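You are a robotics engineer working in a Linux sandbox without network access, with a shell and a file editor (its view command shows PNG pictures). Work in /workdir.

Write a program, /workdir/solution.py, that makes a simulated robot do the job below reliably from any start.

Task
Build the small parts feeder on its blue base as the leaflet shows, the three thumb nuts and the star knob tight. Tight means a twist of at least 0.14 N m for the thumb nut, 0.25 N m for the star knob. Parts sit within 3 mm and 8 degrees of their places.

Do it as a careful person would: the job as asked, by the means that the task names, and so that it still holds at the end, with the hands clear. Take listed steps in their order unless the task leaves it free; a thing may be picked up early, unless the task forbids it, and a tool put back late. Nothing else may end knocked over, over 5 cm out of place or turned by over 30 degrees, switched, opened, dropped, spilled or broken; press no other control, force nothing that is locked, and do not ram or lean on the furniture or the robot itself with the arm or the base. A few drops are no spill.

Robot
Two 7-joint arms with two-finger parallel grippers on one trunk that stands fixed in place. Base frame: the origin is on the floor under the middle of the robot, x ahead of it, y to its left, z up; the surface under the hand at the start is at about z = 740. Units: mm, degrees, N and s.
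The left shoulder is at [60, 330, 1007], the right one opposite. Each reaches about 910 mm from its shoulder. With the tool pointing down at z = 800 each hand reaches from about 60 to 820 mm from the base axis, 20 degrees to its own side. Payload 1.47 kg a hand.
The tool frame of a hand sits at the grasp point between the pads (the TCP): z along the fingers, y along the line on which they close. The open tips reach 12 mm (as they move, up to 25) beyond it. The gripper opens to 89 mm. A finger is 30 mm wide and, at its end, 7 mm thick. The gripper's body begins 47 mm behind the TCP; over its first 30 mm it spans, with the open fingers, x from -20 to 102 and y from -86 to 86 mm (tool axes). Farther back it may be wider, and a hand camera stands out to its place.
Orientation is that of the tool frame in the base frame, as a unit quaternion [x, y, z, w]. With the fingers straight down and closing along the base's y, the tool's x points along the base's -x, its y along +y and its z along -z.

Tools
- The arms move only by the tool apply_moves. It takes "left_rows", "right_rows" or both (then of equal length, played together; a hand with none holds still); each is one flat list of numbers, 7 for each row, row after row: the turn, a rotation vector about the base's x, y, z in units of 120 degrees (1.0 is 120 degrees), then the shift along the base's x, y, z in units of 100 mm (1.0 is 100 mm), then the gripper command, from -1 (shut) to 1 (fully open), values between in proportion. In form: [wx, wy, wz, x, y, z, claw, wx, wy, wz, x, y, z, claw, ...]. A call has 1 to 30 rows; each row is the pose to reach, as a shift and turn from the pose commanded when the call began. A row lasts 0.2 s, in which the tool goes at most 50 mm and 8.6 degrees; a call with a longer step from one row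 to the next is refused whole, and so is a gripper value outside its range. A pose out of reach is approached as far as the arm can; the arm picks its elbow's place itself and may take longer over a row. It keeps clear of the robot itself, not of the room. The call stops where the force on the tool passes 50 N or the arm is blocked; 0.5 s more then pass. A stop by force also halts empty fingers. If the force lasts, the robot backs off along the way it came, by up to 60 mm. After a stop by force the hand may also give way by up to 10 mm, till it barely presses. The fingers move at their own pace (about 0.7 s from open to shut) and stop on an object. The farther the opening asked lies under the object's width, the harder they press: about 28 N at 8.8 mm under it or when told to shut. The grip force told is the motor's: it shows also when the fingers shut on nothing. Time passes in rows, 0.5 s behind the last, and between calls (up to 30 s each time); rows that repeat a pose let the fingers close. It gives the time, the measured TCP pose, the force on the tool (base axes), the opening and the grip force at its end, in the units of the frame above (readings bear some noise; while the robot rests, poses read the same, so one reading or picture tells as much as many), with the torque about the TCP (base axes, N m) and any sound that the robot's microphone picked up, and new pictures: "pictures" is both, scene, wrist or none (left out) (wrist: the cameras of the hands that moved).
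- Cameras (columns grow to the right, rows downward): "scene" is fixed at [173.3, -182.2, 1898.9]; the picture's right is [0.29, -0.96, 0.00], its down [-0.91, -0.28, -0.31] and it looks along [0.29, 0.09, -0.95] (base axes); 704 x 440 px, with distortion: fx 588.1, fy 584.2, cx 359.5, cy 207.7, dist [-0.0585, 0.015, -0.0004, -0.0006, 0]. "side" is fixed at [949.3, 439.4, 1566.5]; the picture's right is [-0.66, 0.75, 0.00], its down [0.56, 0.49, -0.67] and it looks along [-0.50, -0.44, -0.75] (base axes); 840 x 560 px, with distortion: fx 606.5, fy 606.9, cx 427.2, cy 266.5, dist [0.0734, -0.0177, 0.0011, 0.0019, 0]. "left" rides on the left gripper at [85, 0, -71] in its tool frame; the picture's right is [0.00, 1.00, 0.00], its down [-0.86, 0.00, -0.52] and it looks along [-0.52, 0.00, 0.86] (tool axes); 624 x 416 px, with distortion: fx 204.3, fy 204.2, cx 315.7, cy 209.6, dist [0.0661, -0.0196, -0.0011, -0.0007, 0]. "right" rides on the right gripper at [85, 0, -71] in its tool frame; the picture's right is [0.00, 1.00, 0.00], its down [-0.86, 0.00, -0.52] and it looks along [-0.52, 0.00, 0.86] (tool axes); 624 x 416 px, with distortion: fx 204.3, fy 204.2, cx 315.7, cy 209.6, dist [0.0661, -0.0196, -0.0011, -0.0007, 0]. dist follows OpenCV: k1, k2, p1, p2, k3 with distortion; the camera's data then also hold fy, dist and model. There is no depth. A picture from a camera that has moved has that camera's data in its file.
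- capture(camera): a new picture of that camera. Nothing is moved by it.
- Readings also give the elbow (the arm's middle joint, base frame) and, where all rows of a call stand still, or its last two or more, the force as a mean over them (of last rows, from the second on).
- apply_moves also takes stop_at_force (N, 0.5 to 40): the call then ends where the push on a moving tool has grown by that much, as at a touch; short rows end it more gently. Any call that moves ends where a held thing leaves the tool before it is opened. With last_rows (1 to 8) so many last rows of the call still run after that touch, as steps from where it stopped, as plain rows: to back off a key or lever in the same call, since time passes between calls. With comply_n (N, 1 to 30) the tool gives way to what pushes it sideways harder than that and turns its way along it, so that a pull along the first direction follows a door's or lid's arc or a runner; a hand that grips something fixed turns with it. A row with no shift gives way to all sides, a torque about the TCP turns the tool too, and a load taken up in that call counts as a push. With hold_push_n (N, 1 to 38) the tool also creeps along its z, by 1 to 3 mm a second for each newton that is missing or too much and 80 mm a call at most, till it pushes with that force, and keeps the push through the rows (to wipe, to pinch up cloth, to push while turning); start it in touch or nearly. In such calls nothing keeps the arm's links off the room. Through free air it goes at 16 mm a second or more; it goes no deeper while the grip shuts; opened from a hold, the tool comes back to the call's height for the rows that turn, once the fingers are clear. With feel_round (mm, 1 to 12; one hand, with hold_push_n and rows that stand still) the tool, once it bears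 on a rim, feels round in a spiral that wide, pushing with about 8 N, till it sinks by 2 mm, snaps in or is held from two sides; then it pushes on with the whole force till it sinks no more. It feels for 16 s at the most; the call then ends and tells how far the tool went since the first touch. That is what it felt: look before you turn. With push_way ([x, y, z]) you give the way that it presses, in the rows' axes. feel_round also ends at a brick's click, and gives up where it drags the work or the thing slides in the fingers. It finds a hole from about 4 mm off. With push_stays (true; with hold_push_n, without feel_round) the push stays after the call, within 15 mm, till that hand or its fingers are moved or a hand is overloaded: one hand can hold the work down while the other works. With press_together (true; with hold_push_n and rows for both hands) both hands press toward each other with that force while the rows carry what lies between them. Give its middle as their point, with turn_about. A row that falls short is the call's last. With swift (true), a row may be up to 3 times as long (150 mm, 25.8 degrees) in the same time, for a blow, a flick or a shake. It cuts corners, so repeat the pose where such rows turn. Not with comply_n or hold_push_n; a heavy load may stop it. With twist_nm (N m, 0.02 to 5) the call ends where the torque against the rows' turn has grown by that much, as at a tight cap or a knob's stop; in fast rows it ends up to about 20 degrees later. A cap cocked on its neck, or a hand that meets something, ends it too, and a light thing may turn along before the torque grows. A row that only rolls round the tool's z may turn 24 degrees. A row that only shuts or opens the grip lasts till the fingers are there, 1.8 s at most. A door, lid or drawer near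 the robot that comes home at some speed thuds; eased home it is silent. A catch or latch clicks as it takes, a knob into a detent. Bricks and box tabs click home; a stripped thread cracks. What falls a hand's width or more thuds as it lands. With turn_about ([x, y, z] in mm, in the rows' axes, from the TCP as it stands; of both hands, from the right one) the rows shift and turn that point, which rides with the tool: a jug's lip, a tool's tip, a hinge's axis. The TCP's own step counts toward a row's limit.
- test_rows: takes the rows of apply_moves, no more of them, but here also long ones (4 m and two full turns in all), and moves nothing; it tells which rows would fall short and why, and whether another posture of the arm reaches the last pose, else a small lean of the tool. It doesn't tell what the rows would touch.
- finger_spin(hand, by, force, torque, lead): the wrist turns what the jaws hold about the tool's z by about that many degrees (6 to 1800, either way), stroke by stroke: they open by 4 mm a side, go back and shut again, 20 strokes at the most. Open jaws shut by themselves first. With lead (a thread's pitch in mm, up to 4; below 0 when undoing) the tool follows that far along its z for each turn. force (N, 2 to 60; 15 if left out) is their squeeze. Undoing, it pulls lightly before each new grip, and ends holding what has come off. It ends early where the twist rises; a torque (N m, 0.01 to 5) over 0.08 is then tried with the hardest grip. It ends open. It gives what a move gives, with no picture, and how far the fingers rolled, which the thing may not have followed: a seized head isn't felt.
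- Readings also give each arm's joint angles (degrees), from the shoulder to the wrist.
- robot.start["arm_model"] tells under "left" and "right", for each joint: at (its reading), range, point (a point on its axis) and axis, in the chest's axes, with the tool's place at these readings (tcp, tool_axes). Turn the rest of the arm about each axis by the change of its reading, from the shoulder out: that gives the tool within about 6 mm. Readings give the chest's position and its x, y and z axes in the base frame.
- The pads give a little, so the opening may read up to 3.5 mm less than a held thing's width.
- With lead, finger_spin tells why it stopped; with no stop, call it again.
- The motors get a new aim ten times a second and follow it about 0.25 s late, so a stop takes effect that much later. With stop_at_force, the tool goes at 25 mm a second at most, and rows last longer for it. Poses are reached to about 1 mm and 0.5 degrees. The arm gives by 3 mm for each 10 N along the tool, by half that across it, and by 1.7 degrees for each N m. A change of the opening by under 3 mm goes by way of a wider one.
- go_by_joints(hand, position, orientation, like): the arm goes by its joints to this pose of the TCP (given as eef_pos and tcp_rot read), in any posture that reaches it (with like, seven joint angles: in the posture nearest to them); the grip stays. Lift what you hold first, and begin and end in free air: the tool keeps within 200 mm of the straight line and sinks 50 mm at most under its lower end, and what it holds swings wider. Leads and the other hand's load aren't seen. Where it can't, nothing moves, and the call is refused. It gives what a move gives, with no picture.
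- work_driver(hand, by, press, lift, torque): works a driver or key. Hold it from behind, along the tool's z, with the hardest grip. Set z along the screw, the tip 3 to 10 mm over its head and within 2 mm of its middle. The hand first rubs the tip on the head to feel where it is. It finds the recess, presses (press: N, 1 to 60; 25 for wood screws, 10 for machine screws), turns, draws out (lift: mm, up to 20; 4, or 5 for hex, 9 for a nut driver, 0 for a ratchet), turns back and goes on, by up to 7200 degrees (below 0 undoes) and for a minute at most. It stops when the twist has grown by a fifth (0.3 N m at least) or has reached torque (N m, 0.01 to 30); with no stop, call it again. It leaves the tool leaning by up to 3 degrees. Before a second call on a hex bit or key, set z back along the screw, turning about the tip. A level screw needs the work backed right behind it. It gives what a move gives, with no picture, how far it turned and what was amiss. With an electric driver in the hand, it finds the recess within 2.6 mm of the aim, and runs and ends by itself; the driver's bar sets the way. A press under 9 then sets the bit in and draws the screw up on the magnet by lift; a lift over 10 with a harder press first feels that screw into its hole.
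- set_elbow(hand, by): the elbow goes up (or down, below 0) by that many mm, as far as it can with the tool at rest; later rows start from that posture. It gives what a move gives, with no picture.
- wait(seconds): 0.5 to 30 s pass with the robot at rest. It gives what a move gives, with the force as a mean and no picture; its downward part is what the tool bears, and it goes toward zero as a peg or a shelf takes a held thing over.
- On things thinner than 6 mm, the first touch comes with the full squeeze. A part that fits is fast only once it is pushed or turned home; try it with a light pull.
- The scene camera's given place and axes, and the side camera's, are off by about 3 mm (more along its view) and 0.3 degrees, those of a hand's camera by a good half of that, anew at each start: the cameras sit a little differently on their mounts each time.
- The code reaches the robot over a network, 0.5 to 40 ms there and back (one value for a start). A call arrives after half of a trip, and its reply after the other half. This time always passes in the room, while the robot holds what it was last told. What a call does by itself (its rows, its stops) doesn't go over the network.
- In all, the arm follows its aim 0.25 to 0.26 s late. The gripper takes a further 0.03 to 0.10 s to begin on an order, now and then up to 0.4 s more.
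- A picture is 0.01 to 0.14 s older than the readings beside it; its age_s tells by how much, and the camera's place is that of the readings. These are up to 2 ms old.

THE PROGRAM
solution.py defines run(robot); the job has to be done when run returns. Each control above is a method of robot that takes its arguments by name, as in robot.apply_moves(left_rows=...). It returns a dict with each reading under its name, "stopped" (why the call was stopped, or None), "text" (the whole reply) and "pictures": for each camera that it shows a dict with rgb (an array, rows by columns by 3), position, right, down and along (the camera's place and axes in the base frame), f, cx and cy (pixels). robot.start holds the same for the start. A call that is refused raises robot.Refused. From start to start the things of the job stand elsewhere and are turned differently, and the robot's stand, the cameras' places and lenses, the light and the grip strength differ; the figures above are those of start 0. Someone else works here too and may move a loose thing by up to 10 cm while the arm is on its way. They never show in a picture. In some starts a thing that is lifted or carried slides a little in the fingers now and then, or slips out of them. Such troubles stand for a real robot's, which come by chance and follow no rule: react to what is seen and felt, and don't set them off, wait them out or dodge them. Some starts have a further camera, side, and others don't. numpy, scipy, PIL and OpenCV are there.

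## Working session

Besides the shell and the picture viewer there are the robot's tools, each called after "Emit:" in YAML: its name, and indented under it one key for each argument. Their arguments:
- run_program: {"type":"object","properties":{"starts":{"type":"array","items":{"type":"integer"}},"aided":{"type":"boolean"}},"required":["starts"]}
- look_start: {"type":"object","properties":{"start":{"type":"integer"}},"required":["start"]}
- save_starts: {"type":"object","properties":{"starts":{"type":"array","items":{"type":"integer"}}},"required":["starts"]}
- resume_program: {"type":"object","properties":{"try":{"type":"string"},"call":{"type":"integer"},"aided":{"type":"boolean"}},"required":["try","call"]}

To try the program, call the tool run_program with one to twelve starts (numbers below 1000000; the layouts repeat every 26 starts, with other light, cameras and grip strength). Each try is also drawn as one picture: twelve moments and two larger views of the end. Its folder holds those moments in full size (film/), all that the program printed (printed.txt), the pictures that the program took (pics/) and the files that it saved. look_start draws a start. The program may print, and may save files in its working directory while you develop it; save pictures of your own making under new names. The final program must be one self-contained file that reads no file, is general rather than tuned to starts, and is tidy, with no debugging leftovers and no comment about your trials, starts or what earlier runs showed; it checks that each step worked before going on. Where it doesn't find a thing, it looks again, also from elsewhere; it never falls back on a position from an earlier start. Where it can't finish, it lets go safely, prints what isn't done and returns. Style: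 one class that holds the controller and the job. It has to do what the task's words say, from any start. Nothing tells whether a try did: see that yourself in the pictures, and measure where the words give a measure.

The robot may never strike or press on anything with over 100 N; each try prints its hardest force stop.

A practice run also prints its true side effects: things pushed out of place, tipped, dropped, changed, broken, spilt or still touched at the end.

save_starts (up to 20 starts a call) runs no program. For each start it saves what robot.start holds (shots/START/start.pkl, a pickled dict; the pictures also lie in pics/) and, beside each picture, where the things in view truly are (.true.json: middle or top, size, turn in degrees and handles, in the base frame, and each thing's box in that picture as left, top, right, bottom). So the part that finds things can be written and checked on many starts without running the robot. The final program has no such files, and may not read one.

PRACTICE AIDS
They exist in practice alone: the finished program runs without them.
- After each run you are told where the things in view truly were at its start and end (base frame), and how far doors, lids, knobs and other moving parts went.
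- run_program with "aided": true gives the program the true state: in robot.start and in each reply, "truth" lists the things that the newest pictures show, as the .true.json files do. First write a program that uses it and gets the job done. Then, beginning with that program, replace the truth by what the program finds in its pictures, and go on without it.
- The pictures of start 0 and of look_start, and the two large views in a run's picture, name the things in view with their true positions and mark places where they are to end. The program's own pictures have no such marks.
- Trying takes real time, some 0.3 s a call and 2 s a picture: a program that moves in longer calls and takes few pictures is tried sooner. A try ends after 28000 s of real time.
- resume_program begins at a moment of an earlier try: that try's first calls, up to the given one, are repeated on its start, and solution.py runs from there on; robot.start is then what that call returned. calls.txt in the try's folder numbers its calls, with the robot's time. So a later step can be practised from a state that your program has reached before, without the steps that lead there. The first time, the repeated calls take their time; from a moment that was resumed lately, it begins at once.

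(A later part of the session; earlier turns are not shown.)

```bash
cd /workdir && ls -la . src && cat src/a_geometry.py
```

```text
.:
total 26192
drwxr-xr-x  8 agent agent     4096 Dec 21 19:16 .
drwxr-xr-x 22 root  root      4096 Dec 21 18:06 ..
-rw-r--r--  1 agent agent     2074 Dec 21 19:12 boot.py
-rw-r--r--  1 agent agent 13163209 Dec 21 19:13 boot0.pkl
-rw-r--r--  1 agent agent 13491625 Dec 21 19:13 boot1.pkl
-rw-r--r--  1 agent agent     1775 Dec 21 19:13 caltest.py
-rw-r--r--  1 agent agent     2229 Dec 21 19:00 collect_main.py
-rw-r--r--  1 agent agent      401 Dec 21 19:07 ds.py
-rw-r--r--  1 agent agent     2090 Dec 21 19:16 ev.py
-rw-r--r--  1 agent agent     7756 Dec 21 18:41 fit0.py
-rw-r--r--  1 agent agent     2446 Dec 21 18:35 fit1.py
-rw-r--r--  1 agent agent     3634 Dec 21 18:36 fit2.pkl
-rw-r--r--  1 agent agent      867 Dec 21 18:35 fit2.py
-rw-r--r--  1 agent agent     1521 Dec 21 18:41 fit3.py
-rw-r--r--  1 agent agent     1691 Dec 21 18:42 fit4.pkl
-rw-r--r--  1 agent agent      767 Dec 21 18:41 fit4.py
-rw-r--r--  1 agent agent     5498 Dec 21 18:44 fit5.pkl
-rw-r--r--  1 agent agent     1430 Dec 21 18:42 fit5.py
-rw-r--r--  1 agent agent     1612 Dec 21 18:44 fit6.py
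-rw-r--r--  1 agent agent     1799 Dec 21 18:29 geo.py
-rw-r--r--  1 agent agent     1427 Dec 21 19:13 learn.py
-rw-r--r--  1 agent agent     7495 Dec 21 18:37 lib0.py
-rw-r--r--  1 agent agent      540 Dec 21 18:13 mont.py
drwxr-xr-x  2 agent agent     4096 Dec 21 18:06 pics
drwxr-xr-x 21 agent agent     4096 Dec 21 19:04 runs
drwxr-xr-x 28 agent agent     4096 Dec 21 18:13 shots
-rw-r--r--  1 agent agent      549 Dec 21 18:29 show1.py
-rw-r--r--  1 agent agent    23091 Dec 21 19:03 solution.py
drwxr-xr-x  2 agent agent     4096 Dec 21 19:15 src
drwxr-xr-x  3 agent agent     4096 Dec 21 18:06 start0
-rw-r--r--  1 agent agent      640 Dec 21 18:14 tr.py
drwxr-xr-x  2 agent agent     4096 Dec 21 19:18 v
-rw-r--r--  1 agent agent     2415 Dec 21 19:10 vdev.py

src:
total 60
drwxr-xr-x 2 agent agent  4096 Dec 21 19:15 .
drwxr-xr-x 8 agent agent  4096 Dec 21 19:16 ..
-rw-r--r-- 1 agent agent 15633 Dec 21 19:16 a_geometry.py
-rw-r--r-- 1 agent agent  5368 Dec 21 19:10 b_arm.py
-rw-r--r-- 1 agent agent  9319 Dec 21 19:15 c_camera.py
-rw-r--r-- 1 agent agent 10957 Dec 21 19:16 d_search.py
-rw-r--r-- 1 agent agent  2781 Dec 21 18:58 m_motion.py
"""Builds the small parts feeder with two arms.

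Every part is a small solid model whose pose is found by matching its edges and colours in
several pictures. Grasps and paths are checked against those models, parts that lie wrongly
are turned over from hand to hand, and every step is looked at before the next one begins.
Units are mm, degrees and N; poses are 4 x 4 matrices in the base frame.
"""
import itertools
from types import SimpleNamespace as Record

import cv2
import numpy as np
from scipy.spatial.transform import Rotation

# ---------------------------------------------------------------- poses and solids


def turn(axis, degrees):
    """Rotation matrices about x, y or z (0, 1, 2) for one angle or many."""
    angle = np.radians(degrees)
    i, j = (axis + 1) % 3, (axis + 2) % 3
    matrix = np.zeros(np.shape(angle) + (3, 3))
    matrix[..., axis, axis] = 1
    matrix[..., i, i] = matrix[..., j, j] = np.cos(angle)
    matrix[..., j, i] = np.sin(angle)
    matrix[..., i, j] = -np.sin(angle)
    return matrix


def frame(rotation, position):
    result = np.eye(4)
    result[:3, :3], result[:3, 3] = rotation, position
    return result


def pose(x=0, y=0, z=0, yaw=0, pitch=0, roll=0):
    return frame(turn(2, yaw) @ turn(1, pitch) @ turn(0, roll), (x, y, z))


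def inverse(a):
    return frame(a[:3, :3].T, -a[:3, 3] @ a[:3, :3])


def apply(a, points):
    return np.asarray(points, float) @ a[:3, :3].T + a[:3, 3]


def shifted(a, shift):
    return frame(a[:3, :3], a[:3, 3] + shift)


def raised(a, height):
    return shifted(a, (0, 0, height))


def twist(vector):
    """The pose given by a shift (mm) and a rotation vector (degrees)."""
    return frame(cv2.Rodrigues(np.radians(np.asarray(vector[3:], float)))[0], vector[:3])


def difference(a, b):
    """The shift and the rotation vector, in base axes, that take pose b to pose a."""
    spin = Rotation.from_matrix(a[:3, :3] @ b[:3, :3].T).as_rotvec(degrees=True)
    return np.r_[a[:3, 3] - b[:3, 3], spin]


def norm(vectors):
    return np.linalg.norm(vectors, axis=-1)


def unit(vectors):
    return vectors / (norm(vectors)[..., None] + 1e-12)


def wrap(degrees):
    return (degrees + 180) % 360 - 180


def bearing(vector):
    return np.degrees(np.arctan2(vector[1], vector[0]))


def angle_between(a, b):
    return np.degrees(np.arccos(np.clip((unit(a) * unit(b)).sum(-1), -1, 1)))


def lean(a):
    """How far the pose's z is from pointing up."""
    return np.degrees(np.arccos(np.clip(a[2, 2], -1, 1)))


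def swing(a, b):
    """The shortest rotation that takes direction a to direction b."""
    return Rotation.align_vectors([b], [a])[0].as_matrix()


def solid(kind, size, material, place, drawn):
    return Record(kind=kind, size=np.array(size, float), material=material, place=place,
                  back=inverse(place), drawn=drawn)


def box(x, y, z, material, place=pose(), drawn=True):
    """A box with the given spans; a single number stands for a span about zero."""
    spans = np.array([(-s, s) if np.isscalar(s) else sorted(s) for s in (x, y, z)], float)
    return solid("box", np.diff(spans)[:, 0] / 2, material, place @ pose(*spans.mean(1)), drawn)


def ring(inner, outer, z, material, place=pose(), top=None, drawn=True):
    """A tube about z, or a cone if its outer radius at the top differs."""
    size = (inner, outer, (z[1] - z[0]) / 2, top or outer)
    return solid("ring", size, material, place @ pose(z=np.mean(z)), drawn)


def rectangle(x, y, z, place=pose()):
    return apply(place, [(-x, -y, z), (x, -y, z), (x, y, z), (-x, y, z), (-x, -y, z)])


def polygon(radius, z, corners=0, place=pose()):
    """A closed line round z: a regular polygon, or a circle if no corner count is given."""
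    angle = np.linspace(0, 2 * np.pi, (corners or int(12 + radius)) + 1)
    return apply(place, np.c_[radius * np.sin(angle), radius * np.cos(angle), z + 0 * angle])


def distance(solids, points):
    """Signed distance from each point to the nearest of the solids."""
    nearest = np.full(len(points), np.inf)
    for s in solids:
        p = apply(s.back, points)
        if s.kind == "box":
            over = np.abs(p) - s.size
        else:
            inner, outer, half, top = s.size
            r = np.hypot(p[:, 0], p[:, 1])
            wall = r - outer - (top - outer) * np.clip(p[:, 2] / half / 2 + 0.5, 0, 1)
            over = np.c_[np.maximum(wall, inner - r) if inner else wall, np.abs(p[:, 2]) - half]
        nearest = np.minimum(nearest, norm(np.maximum(over, 0)) + np.minimum(over.max(1), 0))
    return nearest


def hidden(solids, points, eye, shrink=0.25):
    """Which points the solids hide from the eye."""
    result = np.zeros(len(points), bool)
    for s in solids:
        p = apply(s.back, points)
        way = apply(s.back, eye) - p
        way[np.abs(way) < 1e-9] = 1e-9
        if s.kind == "box":
            middle, half = -p / way, (s.size - shrink) / np.abs(way)
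            result |= np.maximum((middle - half).max(1), 0) < np.minimum((middle + half).min(1), 1)
        else:
            inner, outer, half, top = s.size
            middle, half = -p[:, 2] / way[:, 2], (half - shrink) / np.abs(way[:, 2])
            enter, leave = np.maximum(middle - half, 0), np.minimum(middle + half, 1)
            p, way = p[:, :2], way[:, :2]
            closest = np.clip(-(p * way).sum(1) / (way * way).sum(1), enter, leave)
            near, first, last = (norm(p + way * t[:, None]) for t in (closest, enter, leave))
            result |= ((enter < leave) & (near < min(outer, top) - shrink)
                       & (np.maximum(first, last) > inner + shrink * (inner > 0)))
    return result


def outline(s):
    """The edges of a solid as lines of points."""
    if s.kind == "ring":
        inner, outer, half, top = s.size
        circles = [(outer, -half), (top, half)] + [(inner, -half), (inner, half)] * int(inner > 0)
        return [polygon(r, z, place=s.place) for r, z in circles]
    x, y, z = s.size
    uprights = [apply(s.place, [(i, j, -z), (i, j, z)]) for i in (-x, x) for j in (-y, y)]
    return [rectangle(x, y, -z, s.place), rectangle(x, y, z, s.place)] + uprights


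def middles(low, high, step):
    """Evenly spread values between two bounds, about a step apart, and their true spacing."""
    count = max(1, round((high - low) / step))
    return low + (np.arange(count) + 0.5) * (high - low) / count, (high - low) / count


def skin(s, step):
    """Rows of point, outward normal and area that cover a solid's surface."""
    rows = []
    if s.kind == "box":
        for k, side in itertools.product(range(3), (-1, 1)):
            i, j = (k + 1) % 3, (k + 2) % 3
            (us, du), (vs, dv) = (middles(-s.size[n], s.size[n], step) for n in (i, j))
            face = np.zeros((len(us) * len(vs), 7))
            face[:, [i, j]] = list(itertools.product(us, vs))
            face[:, k], face[:, 3 + k], face[:, 6] = side * s.size[k], side, du * dv
            rows.append(face)
    else:
        inner, outer, half, top = s.size
        profile = np.array([(inner, -half), (outer, -half), (top, half), (inner, half), (inner, -half)])
        for a, b in zip(profile[:4 if inner else 3], profile[1:]):
            along = unit(b - a)
            lengths, width = middles(0, norm(b - a), step)
            for r, z in a + lengths[:, None] * along:
                angle, arc = middles(0, 2 * np.pi, min(step / r, 1))
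                c, n, one = np.cos(angle), np.sin(angle), np.ones(len(angle))
                rows.append(np.c_[r * c, r * n, z * one, along[1] * c, along[1] * n,
                                  -along[0] * one, r * arc * width * one])
    rows = np.vstack(rows)
    return np.c_[apply(s.place, rows[:, :3]), rows[:, 3:6] @ s.place[:3, :3].T, rows[:, 6]]


def edge_rows(line, step, normal=(0, 0, 0), sideways=(0, 0, 0)):
    """Rows of point, direction and length along a line, and two vectors that tell when it is a silhouette."""
    rows = []
    for a, b in zip(line[:-1], line[1:]):
        lengths, length = middles(0, norm(b - a), step)
        rows += [(*(a + unit(b - a) * t), *unit(b - a), length, *normal, *sideways) for t in lengths]
    return rows


def flank_rows(s, step):
    """Edge rows for the lines along a ring's outer wall, any of which may become its silhouette."""
    _, outer, half, top = s.size
    rows, count = [], int(12 + outer)
    for yaw in np.arange(count) * 360 / count:
        place = s.place @ pose(yaw=yaw)
        normal = place[:3, :3] @ (1, 0, (outer - top) / (2 * half))
        rows += edge_rows(apply(place, [(outer, 0, -half), (top, 0, half)]), step, normal,
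                          place[:3, 1] * np.tan(np.pi / count))
    return rows


def shape(solids, lines=(), step=2.5, period=360, mark=None):
    """A model: its solids, points on its edges and on its surface, the angle about z after which
    it looks the same, and the material by whose colour it is spotted."""
    drawn = [s for s in solids if s.drawn]
    edges = [row for line in [*lines, *(line for s in drawn for line in outline(s))] for row in edge_rows(line, step)]
    edges = np.array(edges + [row for s in drawn if s.kind == "ring" for row in flank_rows(s, step)])
    edges = edges[distance(solids, edges[:, :3]) > -0.3]
    skins = [skin(s, step * 1.3) for s in solids]
    material = np.concatenate([[MATERIALS.index(s.material)] * len(rows) for s, rows in zip(solids, skins)])
    surface = np.c_[np.vstack(skins), material]
    surface = surface[distance(solids, surface[:, :3] + 0.3 * surface[:, 3:6]) > 0]
    corners = np.vstack([line for s in solids for line in outline(s)])
    centre = (corners.min(0) + corners.max(0)) / 2
    cloud = np.vstack([surface[:, :3], edges[norm(edges[:, 7:10]) == 0, :3], corners])
    return Record(solids=solids, edges=edges, surface=surface, cloud=cloud, corners=corners, centre=centre,
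                  radius=norm(corners - centre).max(), period=period, mark=mark, aspects=None)


def exposed(model, eye, blockers=(), place=pose()):
    """The model's edge and surface rows that an eye (in the model's frame) sees past the blockers."""
    edges, surface = model.edges, model.surface
    way = eye - edges[:, :3]
    edges = edges[np.abs((way * edges[:, 7:10]).sum(1)) <= np.abs((way * edges[:, 10:]).sum(1))]
    surface = surface[((eye - surface[:, :3]) * surface[:, 3:6]).sum(1) > 0]
    points = np.vstack([edges[:, :3], surface[:, :3]])
    seen = ~(hidden(model.solids, points, eye) | hidden(blockers, apply(place, points), apply(place, eye)))
    return edges[seen[:len(edges)]], surface[seen[len(edges):]]


# ---------------------------------------------------------------- the parts

# Each material's mean colour features, the lower triangle of their spread, and its share of a picture.
COLOURS = {
    "teal": (-0.55, -0.78, 0.29, 0.26, 0.16, 0.18, -0.02, -0.023, 0.025, 5),
    "yellow": (-0.17, 0.12, -0.75, 0.24, 0.04, 0.05, 0, -0.17, 0.15, 0.5),
    "black": (-1.25, -0.5, 0.16, 0.36, 0.12, 0.11, -0.01, -0.045, 0.04, 2),
    "copper": (-0.88, 0.43, -0.56, 0.2, 0, 0.1, 0.05, -0.16, 0.07, 0.5),
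    "steel": (-0.13, -0.2, 0.16, 0.34, 0.125, 0.065, -0.012, -0.032, 0.027, 4),
    "olive": (-0.4, -0.16, -0.34, 0.29, 0.1, 0.04, -0.01, -0.013, 0.06, 0.5),
    "brass": (-0.22, 0.09, -0.31, 0.25, 0.02, 0.055, 0.035, -0.06, 0.055, 0.5),
    "pale": (-0.12, -0.125, 0.105, 0.22, 0.06, 0.032, 0, -0.011, 0.016, 12),
    "white": (0.28, -0.04, 0.11, 0.15, 0.015, 0.018, 0, -0.005, 0.016, 1),
    "green": (-0.46, -1.0, -0.27, 0.26, 0.08, 0.28, 0.02, 0.07, 0.045, 0.5),
    "blue": (-0.6, -0.88, 0.53, 0.27, 0.05, 0.28, 0, -0.08, 0.045, 0.5),
    "table": (-0.06, -0.025, 0, 0.22, 0.06, 0.022, 0, -0.003, 0.016, 40),
}
MATERIALS = list(COLOURS)
THIRDS = [pose(yaw=a) for a in (0, 120, 240)]
POCKETS = [third @ pose(y=54.3) for third in THIRDS]
STUD = pose(x=6.3)
PINS = {"track wiper": 180, "air jet": 235, "light gate": 305}
PIN_RADIUS = 94.5
LUGS = [pose(yaw=a) @ pose(x=PIN_RADIUS) for a in PINS.values()]
LEAVES = pose(x=-2.5, z=35, pitch=19.6)
SHAPES = {
    "feeder base": shape(
        [ring(0, 86.4, (8, 22.3), "teal"), ring(0, 78.2, (22.3, 34), "teal"),
         box(20, (-93, -85), (8, 21.6), "yellow"), ring(0, 70, (0, 8), "black", drawn=False)],
        [rectangle(24, 20, 34)] + [rectangle(17.8, 12.8, 34, p) for p in POCKETS], step=5),
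    "magnet coil": shape(
        [box(22, 18, (0, 11.8), "black"), box(17.2, 13.5, (11.8, 51.4), "copper"),
         box(19.2, 16, (51.4, 53), "black"), box(13.3, 10, (53, 66), "black")], step=3.5, period=180, mark="copper"),
    "spring pack": shape(
        [box(16.5, 11, (0, 17), "steel"), box((-3.5, 16.2), 11, (56.3, 70.3), "steel"),
         ring(0, 2.8, (70.3, 89), "steel", STUD), box((2, 3.6), 10.2, 25, "olive", LEAVES),
         box((-3.6, -2), 10.2, 25, "olive", LEAVES)], step=3.5, mark="olive"),
    "drive plate": shape(
        [ring(0, 71.8, (0, 6.4), "steel"), ring(0, 20.2, (6.4, 32), "steel"),
         ring(0, 12, (32, 36.5), "steel", drawn=False), ring(0, 4.7, (36.5, 75), "steel")],
        [polygon(14, 36.5, 6)] + [polygon(3.3, 6.4, place=p @ STUD) for p in POCKETS], step=5, period=120),
    "thumb nut": shape(
        [ring(3.1, 9.4, (3.3, 14.7), "brass"), ring(3.1, 5.7, (0, 3.3), "brass")], step=1.8, period=0, mark="brass"),
    "drive cover": shape([ring(79.2, 82.2, (0, 87.8), "pale")], step=6, period=0),
    "feeder bowl": shape(
        [ring(78.2, 81.7, (0, 44), "steel", drawn=False), ring(13.5, 78.2, (0, 3.7), "steel", drawn=False),
         box((79, 113), (6, 25.8), (35.1, 43.5), "steel")]
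        + [box((-14, 9.5), 9.2, (19.4, 22), "steel", lug) for lug in LUGS]
        + [box(4.6, 4.6, (22, 36.5), "steel", lug) for lug in LUGS]
        + [box((66, 78), 14, (0, 4 + (a - 50) / 11), "steel", pose(yaw=a), drawn=False) for a in range(60, 380, 20)],
        [polygon(78.2, 44), polygon(81.7, 44), polygon(81.7, 0), polygon(14.4, 3.7, 6)], step=5),
    "centre cone": shape(
        [ring(0, 27.1, (0, 9.5), "white"), ring(5.4, 27.1, (9.5, 18), "white", top=14.5)], step=3, period=0, mark="white"),
    "clamp washer": shape([ring(5.7, 13.9, (0, 3), "steel")], step=2, period=0),
    "star knob": shape(
        [ring(0, 9.6, (0, 17.3), "black"), ring(0, 15.5, (17.3, 29), "black", drawn=False)]
        + [ring(0, 6.8, (17.3, 29), "black", pose(yaw=a) @ pose(x=14)) for a in range(0, 360, 60)], period=60, mark="black"),
    "track wiper": shape(
        [box(9, 9, (0, 34), "green"), box((9, 27), 7, (26.3, 29), "steel"),
         box((25.4, 27), 7, (10, 26.3), "steel")], [rectangle(5.2, 5.2, 0)], mark="green"),
    "air jet": shape(
        [box(9, 9, (0, 34), "blue"), ring(0, 1.5, (0, 14.5), "copper", pose(9, 0, 28.1, pitch=90)),
         ring(0, 1.5, (0, 8.5), "copper", pose(23, -0.4, 28.1, yaw=-75, pitch=137))], [rectangle(5.2, 5.2, 0)], mark="blue"),
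    "light gate": shape(
        [box(9, 9, (0, 34), "yellow"), box((9, 34.2), 4.4, (26.2, 33), "yellow"),
         box((30.6, 34.2), 4.4, (15.3, 26.2), "yellow")], [rectangle(5.2, 5.2, 0)], mark="yellow"),
    "long holder": shape(
        [box(40, 215, (0, 8), "pale"), ring(0, 8, (8, 16), "pale", pose(y=-175), drawn=False)]
        + [box(16, 21.5, (8, 13), "pale", pose(y=y)) for y in (52, 114, 177)]
        + [ring(0, 2.5, (8, 13), "pale", pose(y=y), drawn=False) for y in (-14, -67, -119)], step=7),
    "short holder": shape(
        [box(111, 37, (0, 8), "pale")]
        + [box(4.5, 4.5, (8, 15), "pale", pose(x=x), drawn=False) for x in (-70, 0, 70)], step=7, period=180),
    "leaflet": shape([box((0, 3), 210, (0, 297), "white", pose(z=2, pitch=30))], step=14),
}
```

```bash
cd /workdir && cat src/b_arm.py src/c_camera.py
```

```text
# ---------------------------------------------------------------- the arms

TABLE = 740
HANDS = ("left", "right")
SIDE = {"left": -1, "right": 1}
OTHER = {"left": "right", "right": "left"}
SHOULDER = {hand: np.array([60, -330 * side, 1007]) for hand, side in SIDE.items()}
LIMITS = np.array([(-175, 175), (-116, 118), (-175, 175), (-3, 181), (-175, 175), (-95, 178), (-175, 175)])
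UPPER_ARM, FOREARM, WRIST = np.array([(52.5, 0, 293), (-77.5, 0, 342.5), (-76, 0, 246.8)])
DOWN = pose(pitch=180)
HAND_CAMERA = pose(85, 0, -71, pitch=-31.14) @ pose(yaw=90)
OPEN = 89
PAD = 16
PARK = {hand: pose(250, -520 * side, 1050, yaw=180 - 45 * side) @ DOWN for hand, side in SIDE.items()}


def tip_depth(opening):
    """How far the fingertips reach beyond the TCP."""
    return np.sqrt(55 ** 2 - (opening / 2 - 8.7) ** 2) - 29.7


def gripper(opening):
    """The solids of the hand in its tool frame; the first four are the fingers."""
    tip, half = tip_depth(opening), opening / 2
    parts = [(PAD, (half, half + 7), (tip - 42, tip)), (8, (half, half + 12), (tip - 42, tip - 16)),
             (14, (half, half + 33), (tip - 68, tip - 42)), (22, (0, 58 + 0.31 * opening), (-90, -47))]
    return ([box(x, side * np.array(y), z, "black") for x, y, z in parts for side in (-1, 1)]
            + [box(28, 55, (-110, -75), "white"), box(38, 53, (-160, -110), "white"),
               ring(0, 48, (-290, -160), "white"), box((68, 104), 22, (-105, -57), "black"),
               box((30, 88), 15, (-138, -92), "black")])


def skeleton(hand, joints):
    """The bends of the arm from the shoulder to the flange, and the pose of the tool."""
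    q = np.asarray(joints) * ([SIDE[hand], 1] * 4)[:7]
    upper = turn(2, q[0]) @ turn(1, q[1]) @ turn(2, q[2])
    fore = upper @ turn(1, q[3])
    last = fore @ turn(2, q[4]) @ turn(1, q[5])
    links = [SHOULDER[hand], upper @ UPPER_ARM, fore @ FOREARM, last @ (WRIST * (1, 0, 0)), last @ (0, 0, 97)]
    bends = np.cumsum(links, 0)
    return bends, frame(last @ turn(2, q[6] + 180), bends[2] + last @ WRIST)


def postures(hand, tool):
    """Joint angles that give a tool pose: up to four for each angle of the last joint."""
    def angle(y, x):
        return np.degrees(np.arctan2(y, x))

    side = SIDE[hand]
    roll = np.tile(np.arange(-171.0, 172, 2), 2)
    branch = np.repeat([1, -1], len(roll) // 2)
    last = tool[:3, :3] @ turn(2, -180 - side * roll)
    reach = tool[:3, 3] - last @ WRIST - SHOULDER[hand]
    way, axis = unit(reach), last[:, :, 1]
    along = (axis * way).sum(1)
    across = axis - way * along[:, None]
    upper, fore = norm(UPPER_ARM), norm(FOREARM)
    with np.errstate(invalid="ignore", divide="ignore"):
        bend = 22.91 + np.degrees(np.arccos((norm(reach) ** 2 - upper ** 2 - fore ** 2) / (2 * upper * fore)))
        span = UPPER_ARM + turn(1, bend) @ FOREARM
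        slope = angle(span[:, 0], span[:, 2])
        cosine = -along / norm(across) / np.tan(np.radians(bend - slope))
        plane = unit(across) * cosine[:, None] + np.cross(way, unit(across)) * (branch * np.sqrt(1 - cosine ** 2))[:, None]
    a = np.stack([plane, np.cross(way, plane), way], 2) @ turn(1, -slope)
    b = (a @ turn(1, bend)).transpose(0, 2, 1) @ last
    q = np.c_[side * angle(a[:, 1, 2], a[:, 0, 2]), angle(norm(a[:, :2, 2]), a[:, 2, 2]),
              side * angle(a[:, 2, 1], -a[:, 2, 0]), bend, side * angle(-b[:, 0, 1], b[:, 1, 1]),
              angle(-b[:, 2, 0], b[:, 2, 2]), roll]
    q = np.vstack([q, wrap(q * (1, -1, 1, 1, 1, 1, 1) + (180, 0, 180, 0, 0, 0, 0))])
    return q[((q > LIMITS[:, 0] + 3) & (q < LIMITS[:, 1] - 3)).all(1)]


def strain(joints):
    """How awkward postures are: elbow off the top, joints near their stops, a stretched arm or wrist."""
    q = np.asarray(joints).T
    room = np.minimum(joints - LIMITS[:, 0], LIMITS[:, 1] - joints)
    return ((q[2] / 50) ** 2 + (q[4] / 120) ** 2 + (np.maximum(25 - room, 0) ** 2).sum(-1) / 100
            + (np.maximum(25 - np.abs(q[5]), 0) / 12) ** 2 + (np.maximum(55 - q[3], 0) / 12) ** 2
            + (np.maximum(np.abs(q[0]) - 80, 0) / 15) ** 2)


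def posture(hand, tool):
    """The most comfortable joint angles for a tool pose, or None if it is out of reach."""
    found = postures(hand, tool)
    if len(found) == 0 or strain(found).min() > 8:
        return None
    return found[strain(found).argmin()]


def arm_balls(bends):
    """Rows of centre and radius that cover the links of an arm."""
    return np.array([(*centre, radius) for a, b, radius in zip(bends, bends[1:], (90, 80, 58, 50))
                     for centre in np.linspace(a, b, int(norm(b - a) / 50) + 2)])


def hand_balls(opening):
    """Rows of centre and radius that cover the hand, in its tool frame."""
    tip, half = tip_depth(opening), opening / 2
    pairs = [(-8, half + 4, tip - 9, 13), (8, half + 4, tip - 9, 13), (0, half + 6, tip - 30, 20),
             (0, half + 17, tip - 55, 25), (0, half / 2 + 35, -70, 32), (0, 22, -80, 38), (0, 18, -130, 48)]
    return np.array([(x, side * y, z, r) for x, y, z, r in pairs for side in (-1, 1)]
                    + [(86, 0, -80, 33), (58, 0, -115, 30)])


def between(a, b, share):
    """The pose a share of the way from a to b, along a straight line and the shortest turn."""
    step = difference(b, a) * share
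    return frame(twist(step)[:3, :3] @ a[:3, :3], a[:3, 3] + step[:3])


# ---------------------------------------------------------------- pictures

FAINT_EDGE = 0.015
COLOUR_SPAN = np.array([(-2.6, -1.8, -1.6), (0.9, 1.0, 1.0)])
BINS = np.array([32, 80, 120])


def colour_votes():
    """For each material and colour bin, how much that colour speaks for it (1) or against it (-1)."""
    axes = [middles(low, high, (high - low) / count)[0] for low, high, count in zip(*COLOUR_SPAN, BINS)]
    colours = np.stack(np.meshgrid(*axes, indexing="ij"), -1).reshape(-1, 3)
    density = []
    for row in COLOURS.values():
        spread = np.zeros((3, 3))
        spread[np.tril_indices(3)] = row[3:9]
        misfit = norm((colours - row[:3]) @ np.linalg.inv(spread).T) ** 2
        density.append((1 + misfit / 5) ** -4 / np.linalg.det(spread))
    shares = np.array([row[9] for row in COLOURS.values()])
    anything = shares @ density / shares.sum() + 0.2
    votes = np.tanh(np.log(np.array(density) / anything) / 2)
    return np.c_[np.zeros(len(votes)), votes].astype(np.float32)


VOTES = colour_votes()


def project(view, points):
    """The pixels at which a view shows points of the base frame, and the points' depths."""
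    local = ((points - view.pose[:3, 3]) @ view.pose[:3, :3]).astype(np.float32)
    depth = np.maximum(local[..., 2], 1e-3)
    x, y = local[..., 0] / depth, local[..., 1] / depth
    k1, k2, p1, p2, _ = view.dist
    square = np.minimum(x * x + y * y, 3.6)
    gain = 1 + square * (k1 + k2 * square) + 2 * np.clip(p1 * y + p2 * x, -0.02, 0.02)
    return np.stack([(x * gain + p2 * square) * view.fx + view.cx, (y * gain + p1 * square) * view.fy + view.cy], -1), depth


def sample(image, pixels, method=cv2.INTER_LINEAR):
    """An image's values at the pixels; zero outside it."""
    if pixels.size == 0:
        return np.zeros(pixels.shape[:-1] + image.shape[2:], image.dtype)
    table = np.clip(pixels, -1e4, 1e4).astype(np.float32).reshape(-1, pixels.shape[-2], 2)
    return cv2.remap(image, table, None, method).reshape(pixels.shape[:-1] + image.shape[2:])


def bare_view(camera, picture):
    """A picture's lens and place."""
    axes = Rotation.from_matrix(np.array([picture[key] for key in ("right", "down", "along")]).T).as_matrix()
    given = frame(axes, picture["position"])
    return Record(camera=camera, rgb=picture["rgb"], given=given, pose=given, fx=float(picture["f"]),
                  fy=float(picture.get("fy", picture["f"])), cx=float(picture["cx"]), cy=float(picture["cy"]),
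                  dist=[float(k) for k in picture.get("dist", [0] * 5)])


def table_colour(view):
    """The colour of the table top as this camera shows it."""
    grid = np.stack(np.meshgrid(np.arange(280, 750, 8), np.arange(-450, 450, 8), [TABLE]), -1)[:, :, 0]
    colours = sample(view.rgb, project(view, grid)[0]).reshape(-1, 3).astype(float)
    colours = colours[colours[:, 1] > 50]
    warmth = colours[:, 0] / (colours[:, 2] + 1)
    return np.median(colours[warmth > np.percentile(warmth, 55)], 0)


def free_pixels(view, solids):
    """1 where none of the solids shows in the picture, else 0."""
    height, width = view.rgb.shape[:2]
    grid = np.stack(np.meshgrid(np.arange(1.5, width, 4), np.arange(1.5, height, 4)), -1)
    lens = np.array([(view.fx, 0, view.cx), (0, view.fy, view.cy), (0, 0, 1)])
    rays = cv2.undistortPoints(grid.reshape(-1, 1, 2), lens, np.array(view.dist))[:, 0]
    far = apply(view.pose, unit(np.c_[rays, np.ones(len(rays))]) * 2000)
    covered = hidden(solids, far, view.pose[:3, 3], shrink=-1).reshape(grid.shape[:2])
    return 1 - cv2.resize(covered.astype(np.float32), (width, height), interpolation=cv2.INTER_NEAREST)


def colour_features(rgb, table):
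    """Brightness, redness and blueness against the table's, as logarithms."""
    log = np.log(rgb / table + 0.05)
    return np.stack([log[..., 1], log[..., 0] - log[..., 1], log[..., 2] - log[..., 1]], -1)


def develop(view, table, solids):
    """Add to a view its colour bins, gradients and edge field, leaving out what the solids cover."""
    view.free = free_pixels(view, solids)
    smooth = cv2.GaussianBlur(view.rgb.astype(np.float32), (0, 0), 0.6)
    bins = ((colour_features(smooth, table) - COLOUR_SPAN[0]) / np.ptp(COLOUR_SPAN, axis=0) * BINS).astype(int)
    view.bins = ((1 + np.clip(bins, 0, BINS - 1) @ (BINS[1] * BINS[2], BINS[2], 1)) * view.free).astype(np.float32)
    smooth /= table.astype(np.float32)
    level = cv2.blur(smooth.mean(2), (9, 9))[..., None] + 0.2
    view.dx, view.dy = (cv2.Sobel(smooth, -1, i, 1 - i, scale=1 / 8) / level for i in (1, 0))
    field = np.stack([(view.dx ** 2 - view.dy ** 2).mean(2), 2 * (view.dx * view.dy).mean(2)], -1)
    strength = np.sqrt(norm(field)) + 1e-6
    crisp = (strength - cv2.blur(cv2.erode(strength, np.ones((5, 5))), (5, 5))).clip(0) ** 2
    ridge = (strength / cv2.dilate(strength, np.ones((3, 3)))) ** 2
    view.fields = {0: field * (view.free * ridge * crisp / (crisp + FAINT_EDGE ** 2) / strength ** 2)[..., None]}
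    return view


def edge_field(view, blur):
    """Edge strength times the cosine and sine of twice its direction, spread over about blur pixels."""
    level = max(0, round(2 * np.log2(max(blur, 0.1)) + 1))
    if level not in view.fields:
        sigma = 2 ** (level / 2 - 0.5)
        view.fields[level] = cv2.GaussianBlur(view.fields[0], (0, 0), sigma) * np.float32(np.hypot(1, sigma))
    return view.fields[level]


def steps_in_picture(view, points, directions):
    """The pixels of points, and how far they move for a mm along the directions."""
    pixels = project(view, points)[0]
    return pixels, project(view, points + directions)[0] - pixels


def find_edges(view, points, directions, reach):
    """For points on a model's edges: the picture's normal there, the way along it to the
    nearest edge that runs alike, and how sure that is. Reach is in pixels."""
    pixels, tangent = steps_in_picture(view, points, directions)
    tangent = unit(tangent)
    normal = tangent[:, ::-1] * (-1, 1)
    offsets = np.linspace(-2 * reach - 1, 2 * reach + 1, 8 + 2 * round(4 * reach))
    probes = pixels[:, None] + normal[:, None] * offsets[:, None]
    dx, dy = sample(view.dx, probes, cv2.INTER_CUBIC), sample(view.dy, probes, cv2.INTER_CUBIC)
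    across, along = (norm(dx * v[:, None, :1] + dy * v[:, None, 1:]) for v in (normal, tangent))
    left, middle, right = across[:, :-2], across[:, 1:-1], across[:, 2:]
    peak = (middle >= left) & (middle > right)
    fine = offsets[1:-1] + (offsets[1] - offsets[0]) * peak * (right - left) / (2 * np.maximum(2 * middle - left - right, 1e-9))
    strength = np.maximum(middle - 2 * along[:, 1:-1], 0)
    weight = peak * strength / (strength + 3 * FAINT_EDGE) * np.exp(-0.5 * (fine / reach) ** 2) * sample(view.free, probes)[:, 1:-1]
    best = np.arange(len(points)), weight.argmax(1)
    return normal, fine[best], weight[best]


def refine(model, start, views, reaches=(4, 2.5, 1.5, 1, 0.7), leeway=(20,) * 6, blockers=(), mounts=None):
    """Fit a model's pose to the edges in the views, searching so many mm from them round by round.
    Leeway is how far (mm, degrees, the model's axes) it is expected to lie from the start.
    Given the cameras' mounts, it corrects these as well."""
    cameras = sorted({view.camera for view in views}) if mounts else []
    prior = 1 / np.r_[leeway, [3, 3, 3, 0.3, 0.3, 0.3] * len(cameras)] ** 2
    pivot, total = pose(*model.centre), np.zeros(len(prior))
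    for round_, reach in enumerate(reaches):
        place = start @ pivot @ twist(total[:6]) @ inverse(pivot)
        if round_ % 3 == 0:
            shown = [exposed(model, apply(inverse(place), view.pose[:3, 3]), blockers, place)[0] for view in views]
        normal_matrix, pull = np.diag(prior), -prior * total
        for view, edges in zip(views, shown):
            points = apply(place, edges[:, :3])
            local = apply(inverse(view.pose), points)
            depth = np.maximum(local[:, 2:], 20)
            scale = view.fx / np.median(depth) if len(depth) else 1
            pixels = np.clip(reach * scale, 0.7, 6)
            normal, miss, weight = find_edges(view, points, edges[:, 3:6] @ place[:3, :3].T, pixels)
            slope = np.c_[normal, -(normal * local[:, :2]).sum(1) / depth[:, 0]] * view.fx / depth
            own = slope @ view.pose[:3, :3].T @ place[:3, :3]
            jacobian = np.zeros((len(points), len(prior)))
            jacobian[:, :6] = np.c_[own, np.radians(np.cross(edges[:, :3] - model.centre, own))]
            if cameras:
                first = 6 + 6 * cameras.index(view.camera)
                jacobian[:, first:first + 6] = -np.c_[slope, np.radians(np.cross(local, slope))]
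            weight = weight * np.minimum(edges[:, 6] * scale / 3, 1) / (1 + (2 * miss / pixels) ** 2)
            normal_matrix += jacobian.T @ (jacobian * weight[:, None])
            pull += jacobian.T @ (miss * weight)
        total += np.linalg.solve(normal_matrix, pull)
        for view in views if cameras else ():
            first = 6 + 6 * cameras.index(view.camera)
            view.pose = view.given @ mounts[view.camera] @ twist(total[first:first + 6])
    for camera, change in zip(cameras, total[6:].reshape(-1, 6)):
        mounts[camera] = mounts[camera] @ twist(change)
    return start @ pivot @ twist(total[:6]) @ inverse(pivot)
```

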